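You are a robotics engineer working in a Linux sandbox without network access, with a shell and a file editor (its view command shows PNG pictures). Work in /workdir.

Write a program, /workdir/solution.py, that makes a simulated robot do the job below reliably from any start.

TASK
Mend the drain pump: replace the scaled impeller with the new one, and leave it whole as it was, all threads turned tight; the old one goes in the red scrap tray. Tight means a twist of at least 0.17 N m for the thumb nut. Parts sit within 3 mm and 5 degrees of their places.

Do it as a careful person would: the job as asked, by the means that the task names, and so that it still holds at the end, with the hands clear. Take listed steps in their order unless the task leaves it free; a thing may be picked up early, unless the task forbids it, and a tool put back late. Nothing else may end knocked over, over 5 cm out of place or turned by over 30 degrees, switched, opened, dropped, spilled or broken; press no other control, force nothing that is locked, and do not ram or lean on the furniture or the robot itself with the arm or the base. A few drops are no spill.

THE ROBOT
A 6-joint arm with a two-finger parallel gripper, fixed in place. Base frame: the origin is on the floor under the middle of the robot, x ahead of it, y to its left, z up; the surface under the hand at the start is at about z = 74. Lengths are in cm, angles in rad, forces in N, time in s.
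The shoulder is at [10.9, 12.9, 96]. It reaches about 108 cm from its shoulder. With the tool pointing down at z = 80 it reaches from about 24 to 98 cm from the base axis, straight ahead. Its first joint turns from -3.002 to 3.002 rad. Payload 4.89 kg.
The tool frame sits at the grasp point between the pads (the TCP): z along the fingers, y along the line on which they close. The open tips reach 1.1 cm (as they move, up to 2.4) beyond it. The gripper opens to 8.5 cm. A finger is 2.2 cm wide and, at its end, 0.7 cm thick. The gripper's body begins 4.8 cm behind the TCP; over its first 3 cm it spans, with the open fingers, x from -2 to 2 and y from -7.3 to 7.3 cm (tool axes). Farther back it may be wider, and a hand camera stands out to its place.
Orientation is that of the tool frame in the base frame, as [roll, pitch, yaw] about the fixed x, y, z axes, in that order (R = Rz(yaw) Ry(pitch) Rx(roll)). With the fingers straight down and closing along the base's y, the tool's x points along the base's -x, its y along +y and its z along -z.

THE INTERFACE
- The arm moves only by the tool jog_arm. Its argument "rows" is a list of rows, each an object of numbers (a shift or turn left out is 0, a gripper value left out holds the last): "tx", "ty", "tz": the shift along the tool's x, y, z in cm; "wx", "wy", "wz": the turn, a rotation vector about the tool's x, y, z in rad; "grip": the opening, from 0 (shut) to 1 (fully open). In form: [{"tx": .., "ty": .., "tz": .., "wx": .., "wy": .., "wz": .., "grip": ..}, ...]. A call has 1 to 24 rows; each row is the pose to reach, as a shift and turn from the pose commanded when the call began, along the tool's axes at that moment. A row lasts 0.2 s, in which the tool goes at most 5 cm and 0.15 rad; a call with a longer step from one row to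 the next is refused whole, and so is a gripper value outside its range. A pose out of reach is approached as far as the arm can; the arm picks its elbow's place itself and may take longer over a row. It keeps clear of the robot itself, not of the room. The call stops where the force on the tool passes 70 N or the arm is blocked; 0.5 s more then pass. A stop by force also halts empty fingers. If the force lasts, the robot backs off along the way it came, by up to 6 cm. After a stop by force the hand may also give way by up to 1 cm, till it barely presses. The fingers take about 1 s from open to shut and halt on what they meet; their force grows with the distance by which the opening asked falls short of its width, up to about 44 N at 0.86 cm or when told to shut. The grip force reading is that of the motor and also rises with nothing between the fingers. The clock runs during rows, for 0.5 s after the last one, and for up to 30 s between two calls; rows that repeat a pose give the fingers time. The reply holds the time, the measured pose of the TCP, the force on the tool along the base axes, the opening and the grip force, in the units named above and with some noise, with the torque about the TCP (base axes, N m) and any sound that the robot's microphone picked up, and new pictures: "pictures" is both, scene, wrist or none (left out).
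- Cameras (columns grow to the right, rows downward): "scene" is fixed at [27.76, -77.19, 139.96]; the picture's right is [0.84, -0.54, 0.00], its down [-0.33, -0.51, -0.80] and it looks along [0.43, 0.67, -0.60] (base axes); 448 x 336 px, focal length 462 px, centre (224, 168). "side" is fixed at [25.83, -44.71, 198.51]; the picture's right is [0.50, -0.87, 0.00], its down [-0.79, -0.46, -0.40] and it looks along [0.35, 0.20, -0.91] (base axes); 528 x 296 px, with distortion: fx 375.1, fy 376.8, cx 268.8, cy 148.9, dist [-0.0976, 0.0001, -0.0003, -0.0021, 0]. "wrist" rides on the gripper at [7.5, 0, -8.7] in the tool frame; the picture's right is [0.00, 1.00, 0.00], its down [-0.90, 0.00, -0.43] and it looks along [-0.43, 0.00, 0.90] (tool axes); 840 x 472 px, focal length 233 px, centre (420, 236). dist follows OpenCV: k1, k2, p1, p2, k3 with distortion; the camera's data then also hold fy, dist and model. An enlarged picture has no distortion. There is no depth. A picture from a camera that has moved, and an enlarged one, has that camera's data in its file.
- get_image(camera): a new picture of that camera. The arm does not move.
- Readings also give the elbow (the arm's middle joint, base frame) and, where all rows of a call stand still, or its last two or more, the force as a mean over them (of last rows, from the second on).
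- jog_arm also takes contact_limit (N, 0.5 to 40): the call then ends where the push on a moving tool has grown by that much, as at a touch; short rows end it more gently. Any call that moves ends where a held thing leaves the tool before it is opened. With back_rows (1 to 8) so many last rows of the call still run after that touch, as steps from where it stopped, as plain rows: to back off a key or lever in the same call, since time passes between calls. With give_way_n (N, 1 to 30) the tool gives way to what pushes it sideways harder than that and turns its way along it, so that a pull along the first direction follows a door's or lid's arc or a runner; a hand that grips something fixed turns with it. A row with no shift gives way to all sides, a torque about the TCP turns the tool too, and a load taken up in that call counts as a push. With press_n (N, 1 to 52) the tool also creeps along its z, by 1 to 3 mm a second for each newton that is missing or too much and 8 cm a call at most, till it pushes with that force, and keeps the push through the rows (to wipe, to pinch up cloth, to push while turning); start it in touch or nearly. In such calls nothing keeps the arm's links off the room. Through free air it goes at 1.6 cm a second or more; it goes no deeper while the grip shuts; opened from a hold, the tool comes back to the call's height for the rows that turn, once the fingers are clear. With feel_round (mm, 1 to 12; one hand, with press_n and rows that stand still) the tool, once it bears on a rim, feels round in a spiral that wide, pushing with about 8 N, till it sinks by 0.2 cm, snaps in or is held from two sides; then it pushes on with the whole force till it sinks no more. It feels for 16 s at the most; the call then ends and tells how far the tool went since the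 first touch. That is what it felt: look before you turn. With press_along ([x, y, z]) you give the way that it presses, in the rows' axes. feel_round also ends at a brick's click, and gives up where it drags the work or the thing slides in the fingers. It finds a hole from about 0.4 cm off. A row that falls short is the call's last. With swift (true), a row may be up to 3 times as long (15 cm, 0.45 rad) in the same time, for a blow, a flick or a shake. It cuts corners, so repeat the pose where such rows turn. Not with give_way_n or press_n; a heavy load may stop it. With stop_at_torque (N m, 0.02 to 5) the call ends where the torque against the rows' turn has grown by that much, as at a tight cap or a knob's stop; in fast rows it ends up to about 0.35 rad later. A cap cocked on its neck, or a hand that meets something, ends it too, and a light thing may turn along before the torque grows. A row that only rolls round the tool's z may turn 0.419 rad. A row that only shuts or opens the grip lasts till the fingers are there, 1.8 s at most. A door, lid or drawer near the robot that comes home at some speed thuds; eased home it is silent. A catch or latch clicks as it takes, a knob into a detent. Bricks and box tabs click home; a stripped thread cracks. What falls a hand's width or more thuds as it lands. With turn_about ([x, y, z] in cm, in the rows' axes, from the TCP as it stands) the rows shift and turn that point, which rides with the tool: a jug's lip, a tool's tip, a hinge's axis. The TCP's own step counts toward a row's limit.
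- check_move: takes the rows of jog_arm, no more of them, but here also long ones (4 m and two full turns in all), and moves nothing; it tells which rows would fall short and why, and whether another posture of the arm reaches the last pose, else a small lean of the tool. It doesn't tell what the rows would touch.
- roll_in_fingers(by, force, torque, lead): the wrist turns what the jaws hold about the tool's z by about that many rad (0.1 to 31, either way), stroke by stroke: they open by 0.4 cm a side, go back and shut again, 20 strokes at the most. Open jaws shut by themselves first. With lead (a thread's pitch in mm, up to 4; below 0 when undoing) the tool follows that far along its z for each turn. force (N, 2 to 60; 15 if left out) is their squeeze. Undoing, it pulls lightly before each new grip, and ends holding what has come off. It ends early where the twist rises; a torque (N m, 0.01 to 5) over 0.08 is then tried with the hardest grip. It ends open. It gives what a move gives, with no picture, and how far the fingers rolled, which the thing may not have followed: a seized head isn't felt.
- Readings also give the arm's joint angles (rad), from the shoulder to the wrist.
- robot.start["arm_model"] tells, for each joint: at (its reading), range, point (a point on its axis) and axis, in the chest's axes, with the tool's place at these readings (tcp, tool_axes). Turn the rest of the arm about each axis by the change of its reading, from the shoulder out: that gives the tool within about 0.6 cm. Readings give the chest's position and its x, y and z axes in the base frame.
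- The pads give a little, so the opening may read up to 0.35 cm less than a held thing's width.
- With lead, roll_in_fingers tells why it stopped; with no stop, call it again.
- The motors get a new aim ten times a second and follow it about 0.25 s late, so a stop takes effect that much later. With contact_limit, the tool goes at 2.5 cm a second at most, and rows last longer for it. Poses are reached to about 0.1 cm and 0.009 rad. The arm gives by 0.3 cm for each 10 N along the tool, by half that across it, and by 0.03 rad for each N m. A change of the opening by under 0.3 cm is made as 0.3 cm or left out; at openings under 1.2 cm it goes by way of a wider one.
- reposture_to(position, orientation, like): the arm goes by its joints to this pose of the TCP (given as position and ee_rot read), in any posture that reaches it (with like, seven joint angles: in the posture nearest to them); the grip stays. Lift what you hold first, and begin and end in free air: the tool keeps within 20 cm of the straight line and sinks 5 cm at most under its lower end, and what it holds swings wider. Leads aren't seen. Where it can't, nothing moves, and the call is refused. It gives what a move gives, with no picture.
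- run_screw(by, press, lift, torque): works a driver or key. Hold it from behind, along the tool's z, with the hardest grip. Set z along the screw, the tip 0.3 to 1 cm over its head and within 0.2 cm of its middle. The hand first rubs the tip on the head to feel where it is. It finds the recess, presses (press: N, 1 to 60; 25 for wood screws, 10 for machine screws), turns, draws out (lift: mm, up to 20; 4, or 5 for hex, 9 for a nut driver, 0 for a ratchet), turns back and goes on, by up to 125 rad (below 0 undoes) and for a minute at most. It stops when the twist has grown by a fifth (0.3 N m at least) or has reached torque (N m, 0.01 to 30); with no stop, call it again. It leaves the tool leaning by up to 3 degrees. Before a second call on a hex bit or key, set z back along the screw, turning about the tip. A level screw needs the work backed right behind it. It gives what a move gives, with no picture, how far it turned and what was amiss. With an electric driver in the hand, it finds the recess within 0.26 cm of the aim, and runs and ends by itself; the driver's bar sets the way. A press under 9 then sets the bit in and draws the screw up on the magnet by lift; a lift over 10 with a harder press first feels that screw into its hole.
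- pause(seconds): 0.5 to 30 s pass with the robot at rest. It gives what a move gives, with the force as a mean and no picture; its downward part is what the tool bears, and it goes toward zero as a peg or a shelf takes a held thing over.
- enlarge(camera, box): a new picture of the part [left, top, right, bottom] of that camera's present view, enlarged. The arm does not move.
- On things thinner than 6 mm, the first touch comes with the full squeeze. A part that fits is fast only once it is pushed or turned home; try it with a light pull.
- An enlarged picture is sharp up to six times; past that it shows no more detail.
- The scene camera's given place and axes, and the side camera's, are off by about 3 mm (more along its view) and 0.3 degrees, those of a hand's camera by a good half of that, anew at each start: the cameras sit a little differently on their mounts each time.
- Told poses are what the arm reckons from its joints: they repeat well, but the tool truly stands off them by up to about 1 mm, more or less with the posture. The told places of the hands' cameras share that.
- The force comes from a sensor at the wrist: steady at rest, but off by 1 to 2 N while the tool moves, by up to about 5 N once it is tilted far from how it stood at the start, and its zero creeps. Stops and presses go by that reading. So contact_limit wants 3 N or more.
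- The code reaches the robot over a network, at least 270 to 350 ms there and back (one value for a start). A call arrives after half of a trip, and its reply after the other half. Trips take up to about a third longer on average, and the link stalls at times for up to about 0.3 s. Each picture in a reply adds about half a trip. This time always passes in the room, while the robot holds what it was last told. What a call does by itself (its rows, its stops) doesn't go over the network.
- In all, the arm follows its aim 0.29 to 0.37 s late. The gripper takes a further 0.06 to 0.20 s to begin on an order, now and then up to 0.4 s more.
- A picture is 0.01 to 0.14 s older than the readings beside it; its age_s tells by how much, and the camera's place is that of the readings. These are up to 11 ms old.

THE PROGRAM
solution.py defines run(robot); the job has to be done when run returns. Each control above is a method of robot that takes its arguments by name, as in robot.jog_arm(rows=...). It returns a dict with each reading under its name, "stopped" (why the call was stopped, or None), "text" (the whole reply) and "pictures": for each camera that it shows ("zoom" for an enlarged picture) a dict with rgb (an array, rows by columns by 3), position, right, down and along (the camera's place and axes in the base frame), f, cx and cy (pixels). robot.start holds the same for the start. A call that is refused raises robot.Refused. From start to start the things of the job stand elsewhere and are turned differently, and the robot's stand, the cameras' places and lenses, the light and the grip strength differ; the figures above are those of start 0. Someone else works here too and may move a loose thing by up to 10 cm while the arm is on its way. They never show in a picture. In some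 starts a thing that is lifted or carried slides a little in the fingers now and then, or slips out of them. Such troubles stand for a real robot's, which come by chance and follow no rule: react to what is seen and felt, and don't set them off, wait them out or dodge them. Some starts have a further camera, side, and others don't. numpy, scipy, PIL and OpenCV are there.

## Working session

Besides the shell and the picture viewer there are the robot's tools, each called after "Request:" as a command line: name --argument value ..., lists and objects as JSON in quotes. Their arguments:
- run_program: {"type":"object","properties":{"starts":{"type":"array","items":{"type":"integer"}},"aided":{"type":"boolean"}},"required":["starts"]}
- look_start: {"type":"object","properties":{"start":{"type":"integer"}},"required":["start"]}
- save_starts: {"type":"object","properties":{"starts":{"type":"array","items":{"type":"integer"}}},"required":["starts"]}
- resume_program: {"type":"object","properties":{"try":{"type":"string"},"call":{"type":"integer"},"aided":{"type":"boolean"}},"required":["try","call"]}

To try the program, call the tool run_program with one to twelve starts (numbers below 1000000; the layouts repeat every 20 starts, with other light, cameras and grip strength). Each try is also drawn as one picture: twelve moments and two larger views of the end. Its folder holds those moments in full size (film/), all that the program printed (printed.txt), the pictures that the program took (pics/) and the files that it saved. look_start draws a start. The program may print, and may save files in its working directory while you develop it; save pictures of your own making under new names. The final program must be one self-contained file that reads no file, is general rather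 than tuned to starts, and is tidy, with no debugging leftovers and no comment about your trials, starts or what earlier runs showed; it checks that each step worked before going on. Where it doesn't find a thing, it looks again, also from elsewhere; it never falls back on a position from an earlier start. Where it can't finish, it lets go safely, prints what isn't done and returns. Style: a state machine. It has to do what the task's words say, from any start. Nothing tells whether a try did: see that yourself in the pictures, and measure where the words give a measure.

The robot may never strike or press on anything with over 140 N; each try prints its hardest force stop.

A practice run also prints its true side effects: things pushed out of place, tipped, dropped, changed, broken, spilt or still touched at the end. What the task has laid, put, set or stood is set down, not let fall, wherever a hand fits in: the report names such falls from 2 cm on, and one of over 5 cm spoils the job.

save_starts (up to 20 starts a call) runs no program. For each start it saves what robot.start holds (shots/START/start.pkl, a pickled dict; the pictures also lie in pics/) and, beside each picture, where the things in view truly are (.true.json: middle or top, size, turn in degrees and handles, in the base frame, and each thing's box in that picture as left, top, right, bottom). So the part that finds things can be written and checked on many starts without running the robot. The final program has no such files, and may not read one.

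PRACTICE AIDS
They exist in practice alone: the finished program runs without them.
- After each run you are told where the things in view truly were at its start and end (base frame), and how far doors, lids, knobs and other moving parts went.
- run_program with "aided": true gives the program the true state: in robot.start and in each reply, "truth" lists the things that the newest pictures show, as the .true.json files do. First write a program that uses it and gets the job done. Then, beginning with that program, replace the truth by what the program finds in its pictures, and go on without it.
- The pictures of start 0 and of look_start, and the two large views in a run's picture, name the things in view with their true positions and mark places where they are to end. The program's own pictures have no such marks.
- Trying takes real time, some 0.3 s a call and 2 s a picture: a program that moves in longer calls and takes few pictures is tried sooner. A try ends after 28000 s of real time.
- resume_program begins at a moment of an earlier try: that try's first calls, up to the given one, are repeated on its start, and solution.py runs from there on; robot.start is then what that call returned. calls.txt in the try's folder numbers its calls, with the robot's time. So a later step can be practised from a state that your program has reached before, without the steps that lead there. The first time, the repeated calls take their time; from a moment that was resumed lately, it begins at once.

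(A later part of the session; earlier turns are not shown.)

View /tmp/m_wrist0.png

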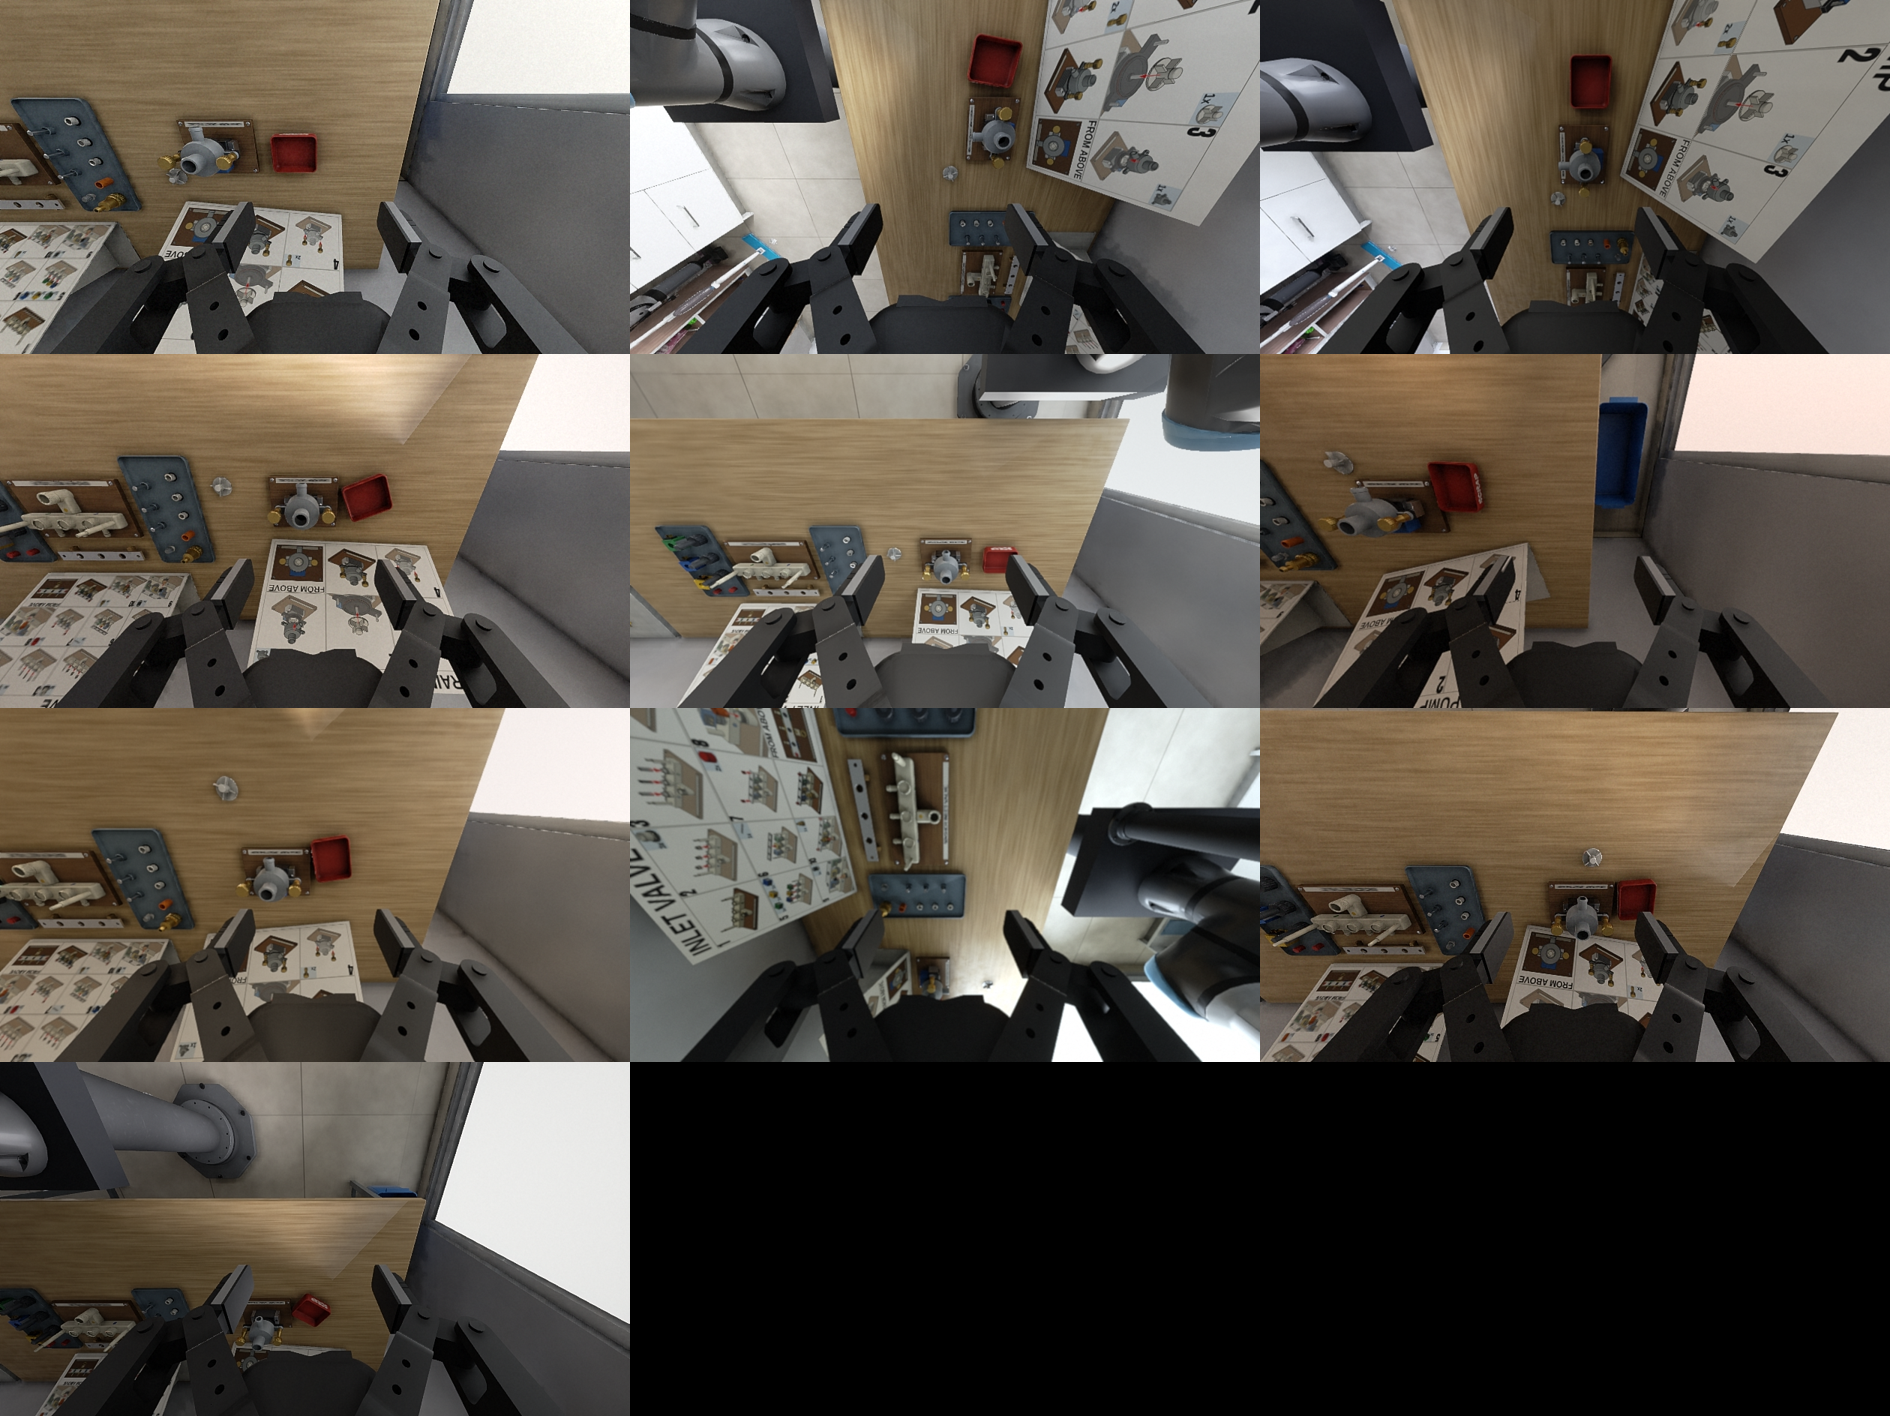

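View /tmp/m_wrist1.png

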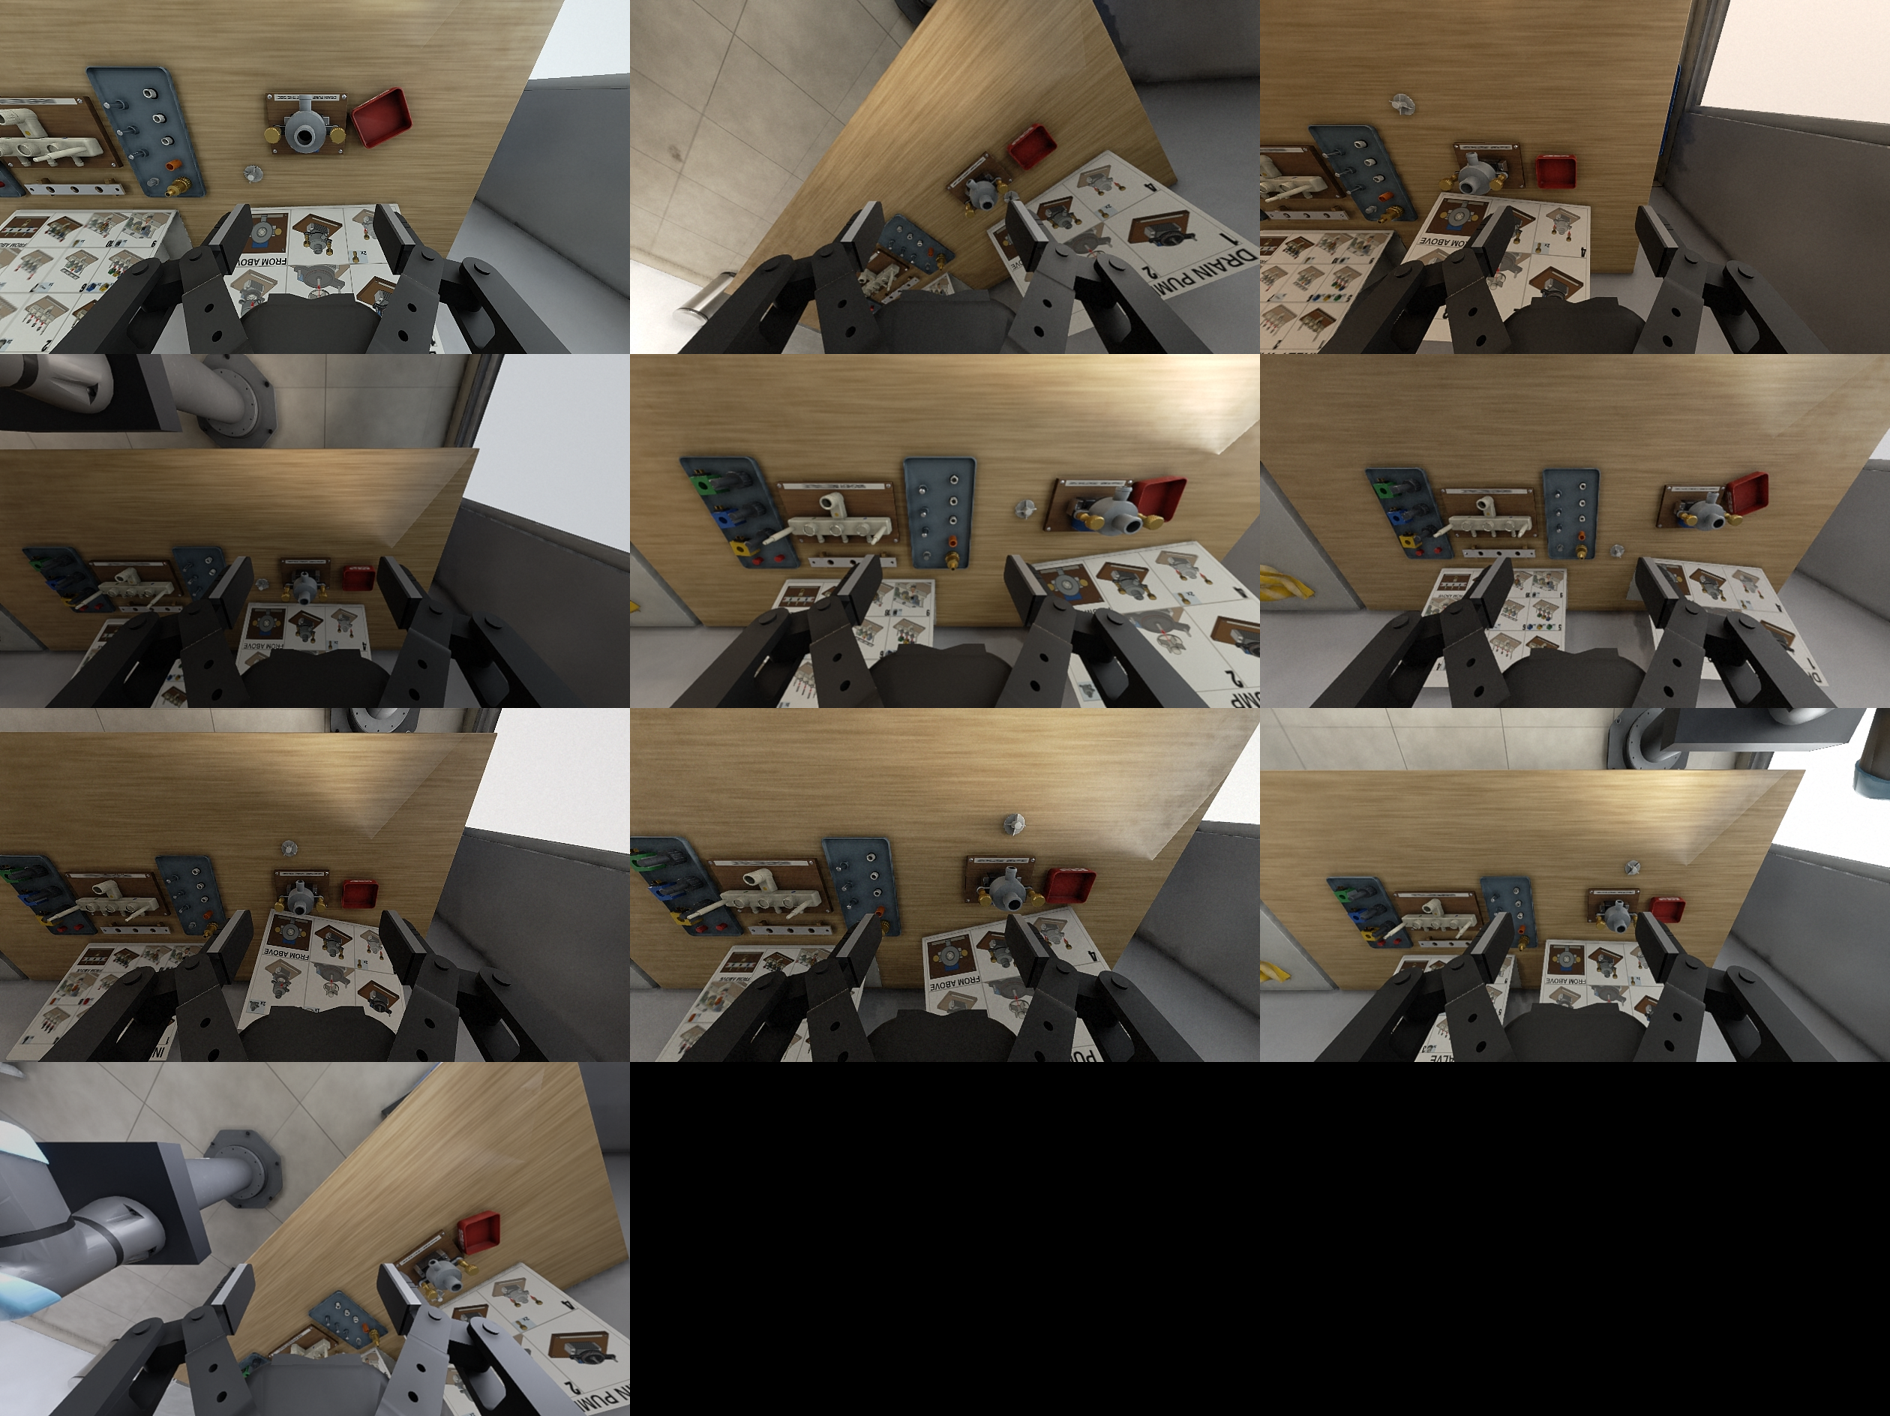

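```bash
mkdir -p /workdir/dev; cd /workdir; cat > dev/base.py <<'EOF'
import math
import numpy as np
import cv2
from scipy.spatial.transform import Rotation as Rot

def rot_of(r): return Rot.from_euler('xyz', r['ee_rot']).as_matrix()
def down(yaw):
    c, s = math.cos(yaw), math.sin(yaw)
    return np.array([[-c, -s, 0], [-s, c, 0], [0, 0, -1.0]])
def project(pic, P):
    d = np.asarray(P, float) - pic['position']
    z = d @ pic['along']
    return np.stack([pic['cx'] + pic['f'] * (d @ pic['right']) / z, pic['cy'] + pic['f'] * (d @ pic['down']) / z], -1)

class Arm:
    def __init__(self, robot):
        self.robot = robot
        self.r = robot.start
        self.p = np.array(self.r['position'], float)
        self.R = rot_of(self.r)
    def sync(self):
        self.p = np.array(self.r['position'], float); self.R = rot_of(self.r)
    def goto(self, p, R=None, grip=None, step=4.0, **kw):
        p = np.array(p, float); R = self.R if R is None else R
        while True:
            t = self.R.T @ (p - self.p); w = Rot.from_matrix(self.R.T @ R).as_rotvec()
            n = max(1, math.ceil(np.linalg.norm(t) / step), math.ceil(np.linalg.norm(w) / 0.14))
            m = min(n, 24)
            rows = []
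            for i in range(1, m + 1):
                row = dict(zip(('tx', 'ty', 'tz', 'wx', 'wy', 'wz'), map(float, np.r_[t, w] * i / n)))
                if grip is not None: row['grip'] = grip
                rows.append(row)
            self.r = self.robot.jog_arm(rows=rows, **kw)
            self.p = self.p + self.R @ t * m / n; self.R = self.R @ Rot.from_rotvec(w * m / n).as_matrix()
            if self.r['stopped']:
                print('stopped', self.r['stopped']); self.sync(); break
            if m == n: break
        return self.r
    def zoom(self, P, half, pic=None):
        R = rot_of(self.r); pos = np.array(self.r['position']) + R @ [7.5, 0, -8.7]
        pic = dict(position=pos, right=R @ [0, 1, 0], down=R @ [-0.9026, 0, -0.4306], along=R @ [-0.4306, 0, 0.9026], f=233.3, cx=420, cy=236)
        u, v = project(pic, P)
        h = half * 233.3 / ((np.asarray(P) - pos) @ pic['along'])
        box = [int(max(0, u - h)), int(max(0, v - h)), int(min(840, u + h)), int(min(472, v + h))]
        return self.robot.enlarge(camera='wrist', box=box)
EOF
cat dev/base.py > solution.py; cat >> solution.py <<'EOF'

def run(robot):
    a = Arm(robot)
    r = robot.enlarge(camera='scene', box=[250, 30, 448, 260]); print(r['text']); print({k: (v if k != 'rgb' else v.shape) for k, v in r['pictures']['zoom'].items()})
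    r = robot.enlarge(camera='scene', box=[205, 185, 320, 295])
    C = np.array([67.3, -29.0, 82.0])
    # leaflet view
    Rl = down(0) @ Rot.from_rotvec([0, -0.75, 0]).as_matrix()
    print(Rl)
    a.goto([72, -20, 102], Rl, pictures='wrist'); print(a.r['text'])
    for P in ([90, -8, 90], [90, -22, 90], [90, -36, 90], [86, -8, 80], [86, -22, 80], [86, -36, 80]):
        a.zoom(P, 9)
    a.goto([68, -29, 95], down(0), pictures='wrist'); print(a.r['text'])
    r = a.zoom(C, 9); print({k: (v if k != 'rgb' else v.shape) for k, v in r['pictures']['zoom'].items()})
    a.goto([74, -29, 92], down(0), pictures='wrist')
    a.zoom(C, 8)
    a.goto([74, -29, 95], down(0))
    a.goto([67.3, -29, 95], down(-math.pi/2))
    a.goto([67.3, -22, 92], down(-math.pi/2), pictures='wrist')
    a.zoom(C, 8)
    a.goto([74.8, -46, 92], down(-math.pi/2))
    a.goto([74.8, -46, 80], down(-math.pi/2), pictures='wrist')
    a.zoom([74.8, -41.8, 75.2], 3.2)
    a.goto([74.8, -46, 92], down(-math.pi/2))
EOF
```

```text
(no output)
```

Request:
run_program --starts '[0]' --aided true

```text
start 0: the program ran to its end; ended at 25 s after 21 calls; force stops 0; side effects: none; picture: runs/002_start0/film.png
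truly, at the start (base frame, cm): new impeller middle [74.8, -41.8, 75.2], turned 56.0 degrees; pump housing middle [66.1, -29.0, 83.0], turned -90.0 degrees; thumb nut middle [67.3, -23.8, 82.8], turned -90.0 degrees; thumb nut middle [67.3, -34.2, 82.8], turned -90.0 degrees; scrap tray top [68.3, -12.0, 74.4], turned -90.0 degrees; red scrap tray middle [68.3, -12.0, 75.5], turned -90.0 degrees; drain pump leaflet middle [93.9, -22.0, 87.3], turned -96.0 degrees
truly, at the end (base frame, cm): new impeller middle [74.8, -41.8, 75.2], turned 56.0 degrees; pump housing middle [66.1, -29.0, 83.0], turned -90.0 degrees; thumb nut middle [67.3, -23.8, 82.8], turned -90.0 degrees; thumb nut middle [67.3, -34.2, 82.8], turned -90.0 degrees; scrap tray top [68.3, -12.0, 74.4], turned -90.0 degrees; brass hose union middle [81.0, -59.2, 77.2], turned 90.0 degrees; flow limiter middle [75.8, -59.2, 75.6], turned 90.0 degrees; rubber diaphragm middle [70.5, -59.2, 75.1], turned 90.0 degrees; rubber diaphragm middle [65.9, -59.2, 75.1], turned 90.0 degrees; grey seal tray middle [70.8, -62.2, 74.7], turned -90.0 degrees; steel plunger middle [73.3, -65.8, 76.1], turned 90.0 degrees; rubber diaphragm middle [61.3, -59.2, 75.1], turned 90.0 degrees; steel plunger middle [68.3, -65.8, 76.1], turned 90.0 degrees; mesh strainer middle [80.3, -65.8, 75.4], turned 90.0 degrees; steel plunger middle [63.3, -65.8, 76.1], turned 90.0 degrees; drain pump leaflet middle [93.9, -22.0, 87.3], turned -96.0 degrees
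1.46 times; it has an f, cx and cy of its own
{'position': array([ 27.76, -77.19, 139.96]), 'right': array([ 0.8399, -0.5428,  0.    ]), 'down': array([-0.3263, -0.505 , -0.7991]), 'along': array([ 0.4337,  0.6711, -0.6012]), 'f': 674.3, 'cx': 120.8, 'cy': 201.6, 'age_s': 0.05, 'rgb': (336, 448, 3)}
[[-0.73168887  0.          0.68163876]
 [ 0.          1.          0.        ]
 [-0.68163876  0.         -0.73168887]]
clock: 3.1
position: [71.94, -19.98, 102.03]
ee_rot: [-3.14, 0.749, -3.14]
contact_force: [-1.7, 0.2, 1.3]
ft_torque: [-0.02, -0.07, 0.0]
opening: 8.53
grip_force: 0.1
joint angles: [-0.637, 0.283, 0.0, 1.915, 2.841, 1.154, -0.497]
elbow: [16.0, -6.5, 136.81]
joints allow a turn about the tool's z of: [3.491, -2.443]
chest position: [0.01, 0.01, 96.01]
chest axes: [[1.0, -0.0001, 0.0], [0.0001, 1.0, 0.0], [0.0, 0.0, 1.0]]
clock: 8.9
position: [68.0, -29.01, 95.03]
ee_rot: [3.14, 0.0, -3.138]
contact_force: [0.5, 0.4, 0.2]
ft_torque: [-0.05, 0.08, 0.0]
opening: 8.53
grip_force: 0.1
joint angles: [-0.635, 0.504, 0.0, 1.431, 1.934, 1.569, -0.639]
elbow: [22.9, -11.6, 133.18]
joints allow a turn about the tool's z of: [3.665, -2.269]
chest position: [0.01, 0.01, 96.01]
chest axes: [[1.0, 0.0, 0.0], [0.0, 1.0, 0.0], [0.0, 0.0, 1.0]]
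{'position': array([ 60.49, -29.14, 103.7 ]), 'right': array([-0.004 ,  1.    ,  0.0024]), 'down': array([0.9026, 0.0026, 0.4306]), 'along': array([ 0.4306,  0.0038, -0.9026]), 'f': 592.0, 'cx': 421.3, 'cy': 322.3, 'age_s': 0.036, 'rgb': (472, 840, 3)}
```

```bash
cd /workdir; ls -R runs/002_start0; cat runs/002_start0/calls.txt; cat runs/002_start0/printed.txt | head -30
```

```text
runs/002_start0:
calls.txt
film
film.png
pics
printed.txt
solution.py

runs/002_start0/film:
00_0s.png
01_0s.png
02_5s.png
03_5s.png
04_11s.png
05_11s.png
06_16s.png
07_16s.png
08_23s.png
09_23s.png
10_25s.png
11_25s.png

runs/002_start0/pics:
000_scene.json
000_scene.png
000_side.json
000_side.png
000_wrist.json
000_wrist.png
001_zoom.json
001_zoom.png
002_zoom.json
002_zoom.png
003_wrist.json
003_wrist.png
004_zoom.json
004_zoom.png
005_zoom.json
005_zoom.png
006_zoom.json
006_zoom.png
007_zoom.json
007_zoom.png
009_zoom.json
009_zoom.png
010_zoom.json
010_zoom.png
011_wrist.json
011_wrist.png
012_zoom.json
012_zoom.png
013_wrist.json
013_wrist.png
015_zoom.json
015_zoom.png
019_wrist.json
019_wrist.png
020_zoom.json
020_zoom.png
022_wrist.json
022_wrist.png
024_zoom.json
024_zoom.png
1 0.2 s enlarge
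2 0.7 s enlarge
3 3.1 s jog_arm
4 3.6 s enlarge
5 4.2 s enlarge
6 4.7 s enlarge
7 5.2 s enlarge
8 5.8 s enlarge
9 6.5 s enlarge
10 8.9 s jog_arm
11 9.4 s enlarge
12 11.1 s jog_arm
13 11.6 s enlarge
14 13.0 s jog_arm
15 16.5 s jog_arm
16 17.9 s jog_arm
17 18.4 s enlarge
18 21.0 s jog_arm
19 22.8 s jog_arm
20 23.3 s enlarge
21 25.2 s jog_arm
1.46 times; it has an f, cx and cy of its own
{'position': array([ 27.76, -77.19, 139.96]), 'right': array([ 0.8399, -0.5428,  0.    ]), 'down': array([-0.3263, -0.505 , -0.7991]), 'along': array([ 0.4337,  0.6711, -0.6012]), 'f': 674.3, 'cx': 120.8, 'cy': 201.6, 'age_s': 0.05, 'rgb': (336, 448, 3)}
[[-0.73168887  0.          0.68163876]
 [ 0.          1.          0.        ]
 [-0.68163876  0.         -0.73168887]]
clock: 3.1
position: [71.94, -19.98, 102.03]
ee_rot: [-3.14, 0.749, -3.14]
contact_force: [-1.7, 0.2, 1.3]
ft_torque: [-0.02, -0.07, 0.0]
opening: 8.53
grip_force: 0.1
joint angles: [-0.637, 0.283, 0.0, 1.915, 2.841, 1.154, -0.497]
elbow: [16.0, -6.5, 136.81]
joints allow a turn about the tool's z of: [3.491, -2.443]
chest position: [0.01, 0.01, 96.01]
chest axes: [[1.0, -0.0001, 0.0], [0.0001, 1.0, 0.0], [0.0, 0.0, 1.0]]
clock: 8.9
position: [68.0, -29.01, 95.03]
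ee_rot: [3.14, 0.0, -3.138]
contact_force: [0.5, 0.4, 0.2]
ft_torque: [-0.05, 0.08, 0.0]
opening: 8.53
grip_force: 0.1
joint angles: [-0.635, 0.504, 0.0, 1.431, 1.934, 1.569, -0.639]
elbow: [22.9, -11.6, 133.18]
joints allow a turn about the tool's z of: [3.665, -2.269]
chest position: [0.01, 0.01, 96.01]
chest axes: [[1.0, 0.0, 0.0], [0.0, 1.0, 0.0], [0.0, 0.0, 1.0]]
{'position': array([ 60.49, -29.14, 103.7 ]), 'right': array([-0.004 ,  1.    ,  0.0024]), 'down': array([0.9026, 0.0026, 0.4306]), 'along': array([ 0.4306,  0.0038, -0.9026]), 'f': 592.0, 'cx': 421.3, 'cy': 322.3, 'age_s': 0.036, 'rgb': (472, 840, 3)}
```

View /workdir/runs/002_start0/film.png

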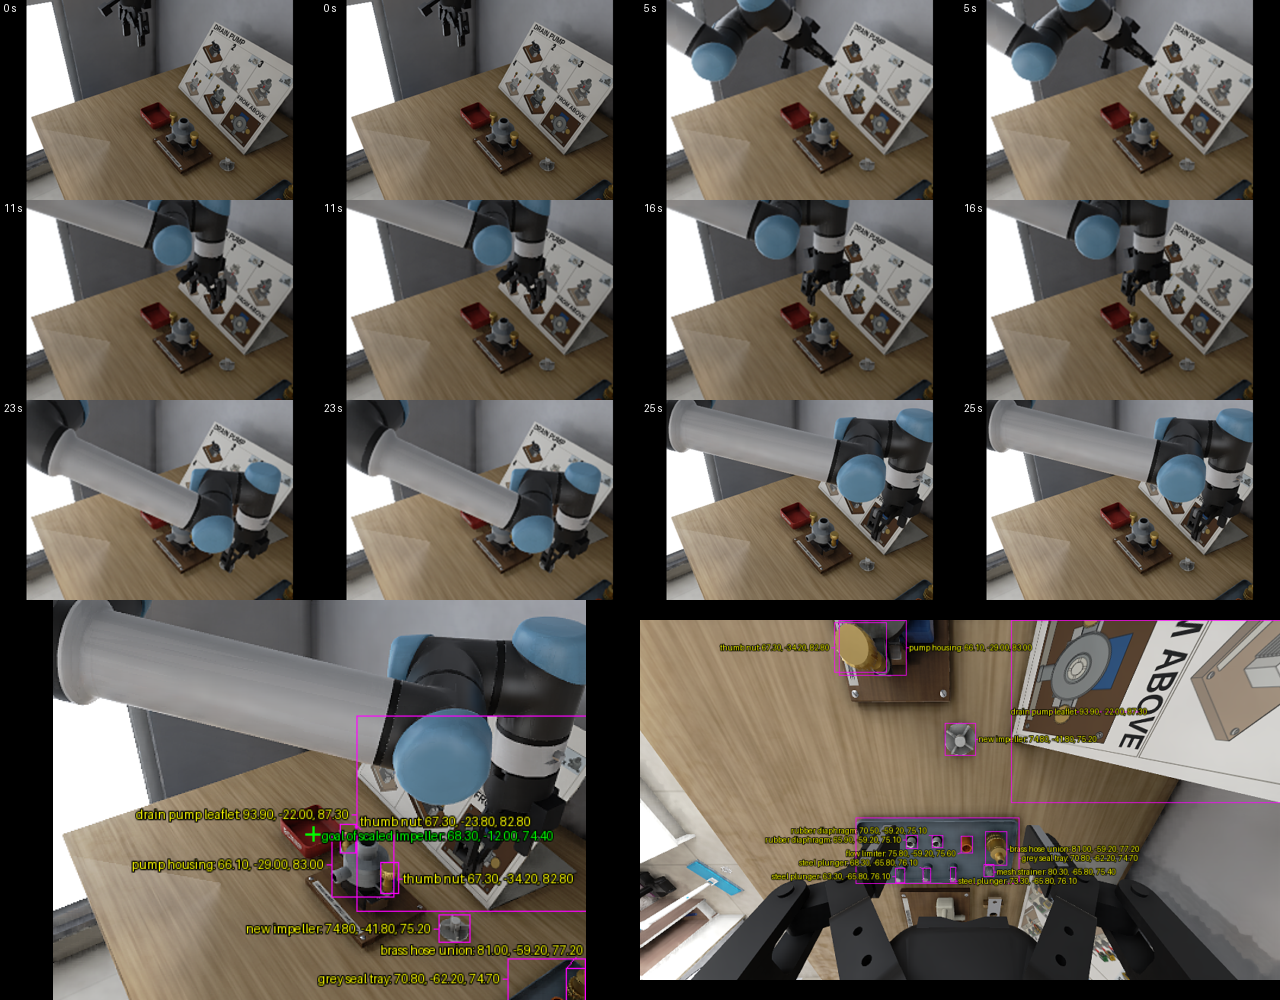

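```bash
cd /workdir; cat > dev/mont.py <<'EOF'
import sys
from PIL import Image, ImageDraw
out=sys.argv[1]; n=int(sys.argv[2]); files=sys.argv[3:]
rot = out.endswith('r.png')
ims=[Image.open(f).convert('RGB') for f in files]
if rot: ims=[i.rotate(180) for i in ims]
w=max(i.width for i in ims); h=max(i.height for i in ims)
M=Image.new('RGB',(w*n,h*((len(ims)+n-1)//n)))
for i,im in enumerate(ims):
    M.paste(im,((i%n)*w,(i//n)*h)); ImageDraw.Draw(M).text(((i%n)*w+3,(i//n)*h+3),files[i][-32:],fill=(255,255,0))
if M.width>2000: M=M.resize((2000,M.height*2000//M.width),Image.LANCZOS)
M.save(out)
EOF
cd runs/002_start0/pics; python3 /workdir/dev/mont.py /tmp/ar.png 2 004_zoom.png 005_zoom.png 006_zoom.png 007_zoom.png 009_zoom.png 010_zoom.png;  python3 /workdir/dev/mont.py /tmp/b.png 2 002_zoom.png 012_zoom.png 015_zoom.png 020_zoom.png 022_wrist.png 024_zoom.png
```

```text
(no output)
```

View /tmp/ar.png

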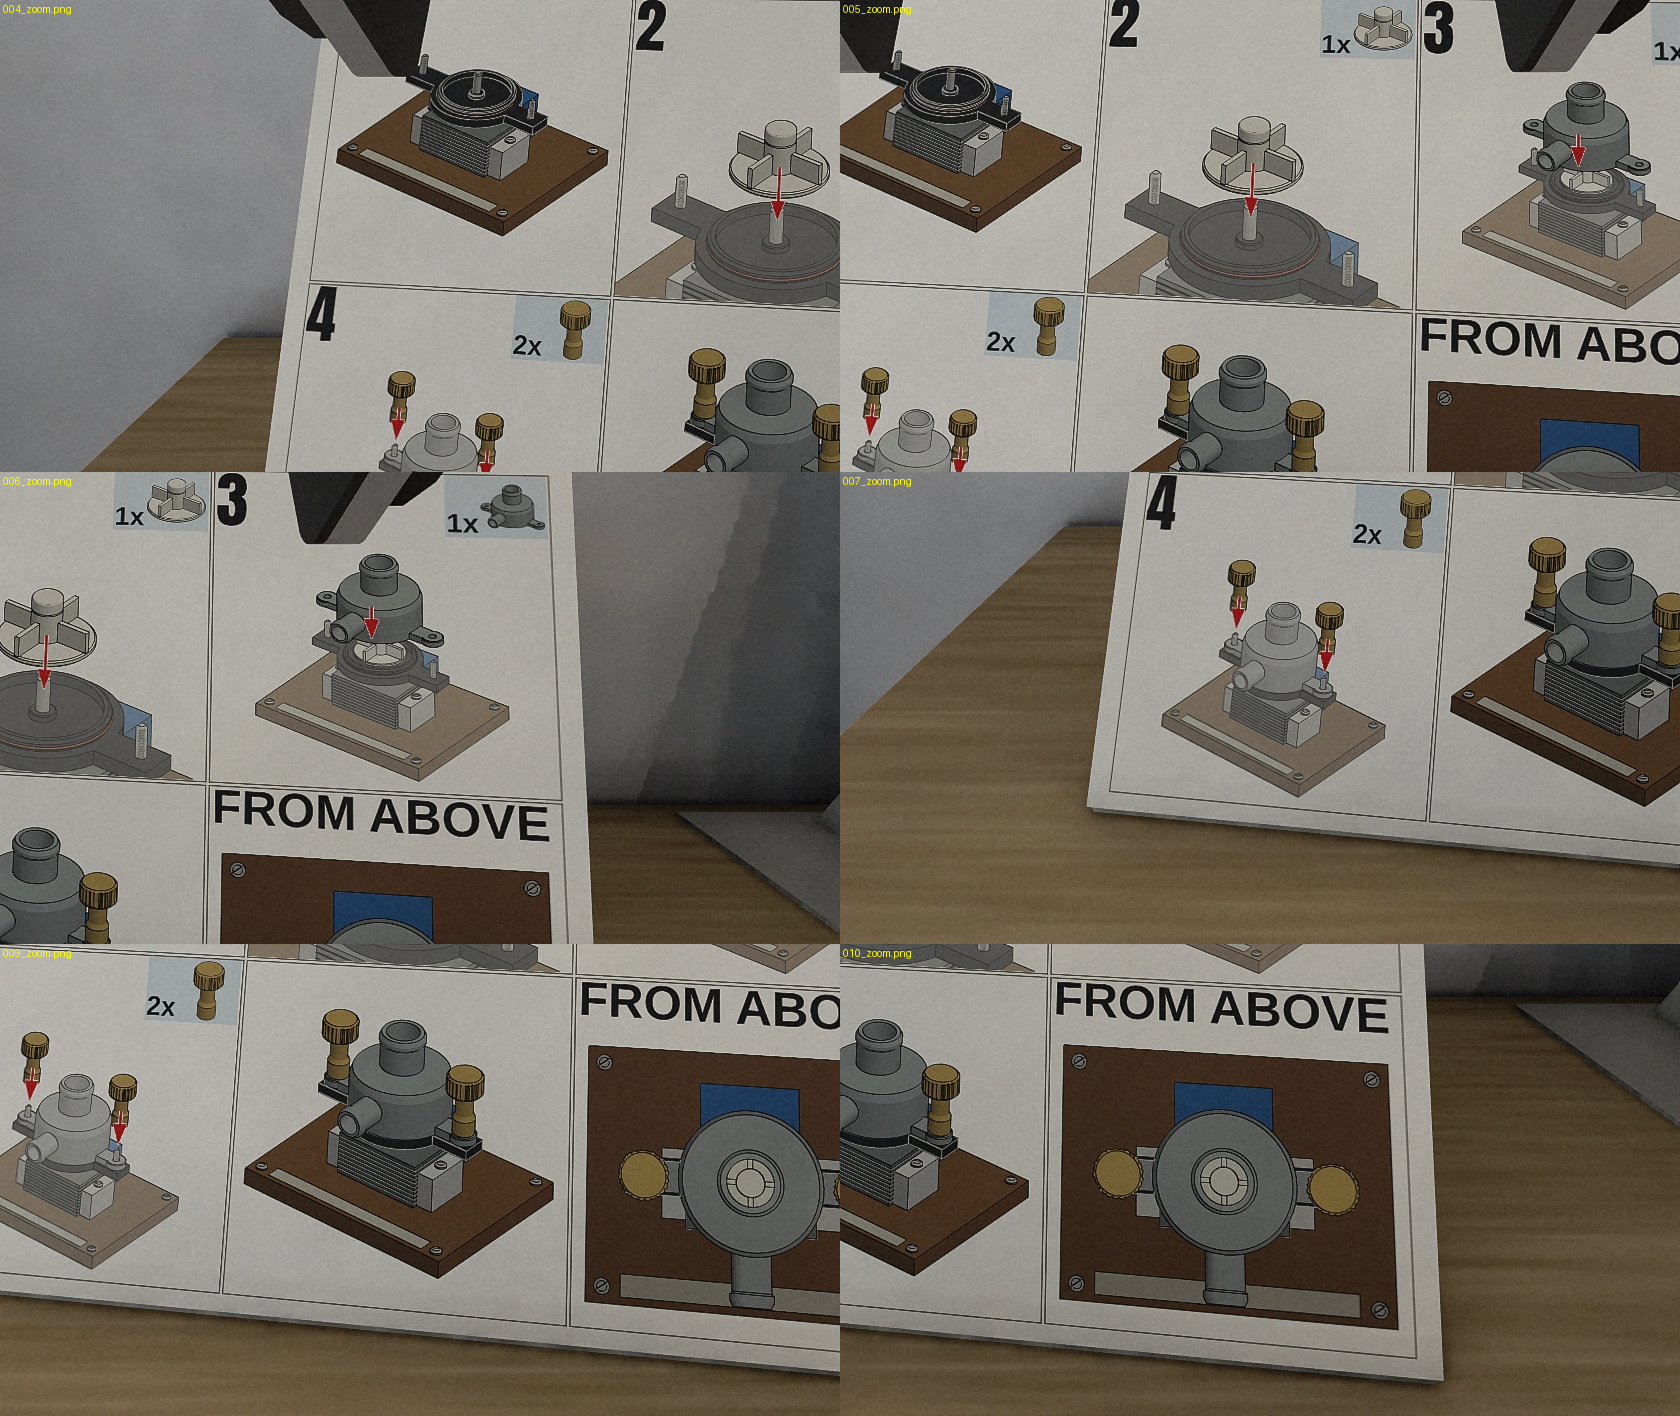

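View /tmp/b.png

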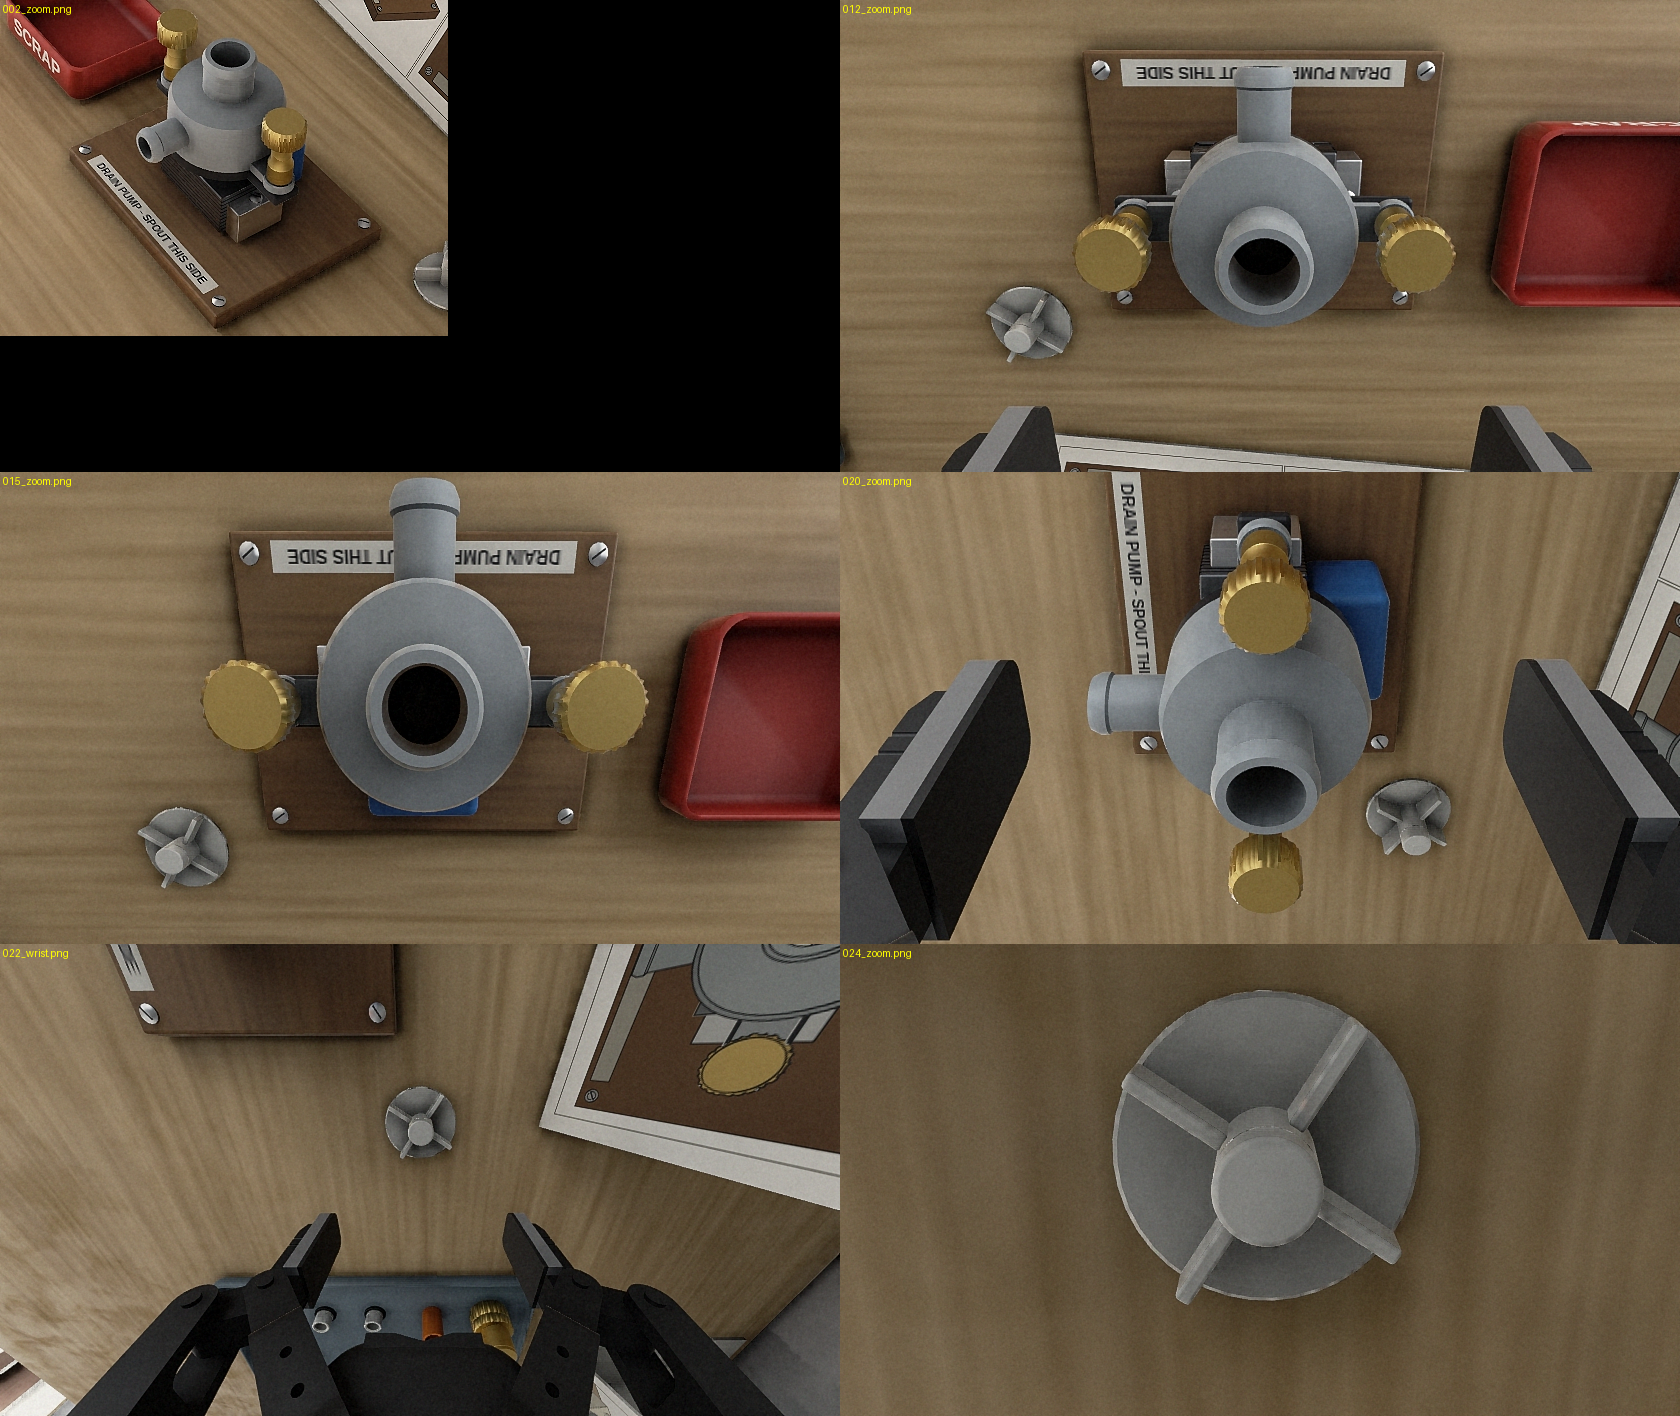

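```bash
cd /workdir; cat > dev/ov.py <<'EOF'
import json, numpy as np, cv2
def load(path):
    path=path.replace('.png','').replace('.json','')
    d=json.load(open(path+'.json'))
    for k in ('position','right','down','along'): d[k]=np.array(d[k],float)
    d['rgb']=cv2.cvtColor(cv2.imread(path+'.png'),cv2.COLOR_BGR2RGB)
    return d
def project(pic,P):
    d=np.asarray(P,float)-pic['position']; z=d@pic['along']
    return np.stack([pic['cx']+pic['f']*(d@pic['right'])/z, pic['cy']+pic['f']*(d@pic['down'])/z],-1)
def ray(pic,u,v):
    d=pic['along']+pic['right']*(u-pic['cx'])/pic['f']+pic['down']*(v-pic['cy'])/pic['f']
    return d/np.linalg.norm(d)
def at_z(pic,u,v,z):
    d=ray(pic,u,v); return pic['position']+d*(z-pic['position'][2])/d[2]
def circle(c,r,n=90):
    a=np.linspace(0,2*np.pi,n); return np.array(c)+r*np.c_[np.cos(a),np.sin(a),0*a]
def draw(pic,curves,out=None,s=2,gain=1.0):
    im=cv2.resize(np.clip(pic['rgb']*gain,0,255).astype(np.uint8),None,fx=s,fy=s,interpolation=cv2.INTER_CUBIC)
    cols=[(255,0,0),(0,255,0),(0,255,255),(255,0,255),(255,255,0),(0,100,255)]
    for i,c in enumerate(curves):
        uv=project(pic,c)*s-0.5
        for p in uv: cv2.circle(im,(int(p[0]*16),int(p[1]*16)),12,cols[i%6],-1,cv2.LINE_AA,4)
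    if out: cv2.imwrite(out,cv2.cvtColor(im,cv2.COLOR_RGB2BGR))
    return im
def save(out,im): cv2.imwrite(out,cv2.cvtColor(im,cv2.COLOR_RGB2BGR))
EOF
cat > /tmp/t.py <<'EOF'
import sys; sys.path.insert(0,'/workdir/dev')
from ov import *
C=np.array([67.3,-29,0])
def c(dy,z,r,dx=0): return circle(C+[dx,dy,z],r,50)
cur=[c(5.2,85,1.15),c(5.2,83.7,1.25),c(-5.2,85,1.15),c(0,86.1,1.25),c(0,83.5,3.3),c(0,80,3.3),c(5.2,80.6,0.75),c(-5.2,80.6,0.75),c(-5.2,83.7,1.25),
 np.array([C+[x,y,75.2] for x in (-7,5) for y in np.linspace(-8,8,20)])]
ims=[]
for n in ('002','012','015','020'):
    p=load(f'/workdir/runs/002_start0/pics/{n}_zoom')
    im=draw(p,cur,s=2 if n!='002' else 2.8)
    im=im[:940,240:1440] if n!='002' else im[:940,:1200]
    ims.append(im)
save('/tmp/a.png',cv2.resize(np.vstack([np.hstack(ims[:2]),np.hstack(ims[2:])]),None,fx=0.8,fy=0.8,interpolation=cv2.INTER_AREA))
EOF
python3 /tmp/t.py
```

```text
(no output)
```

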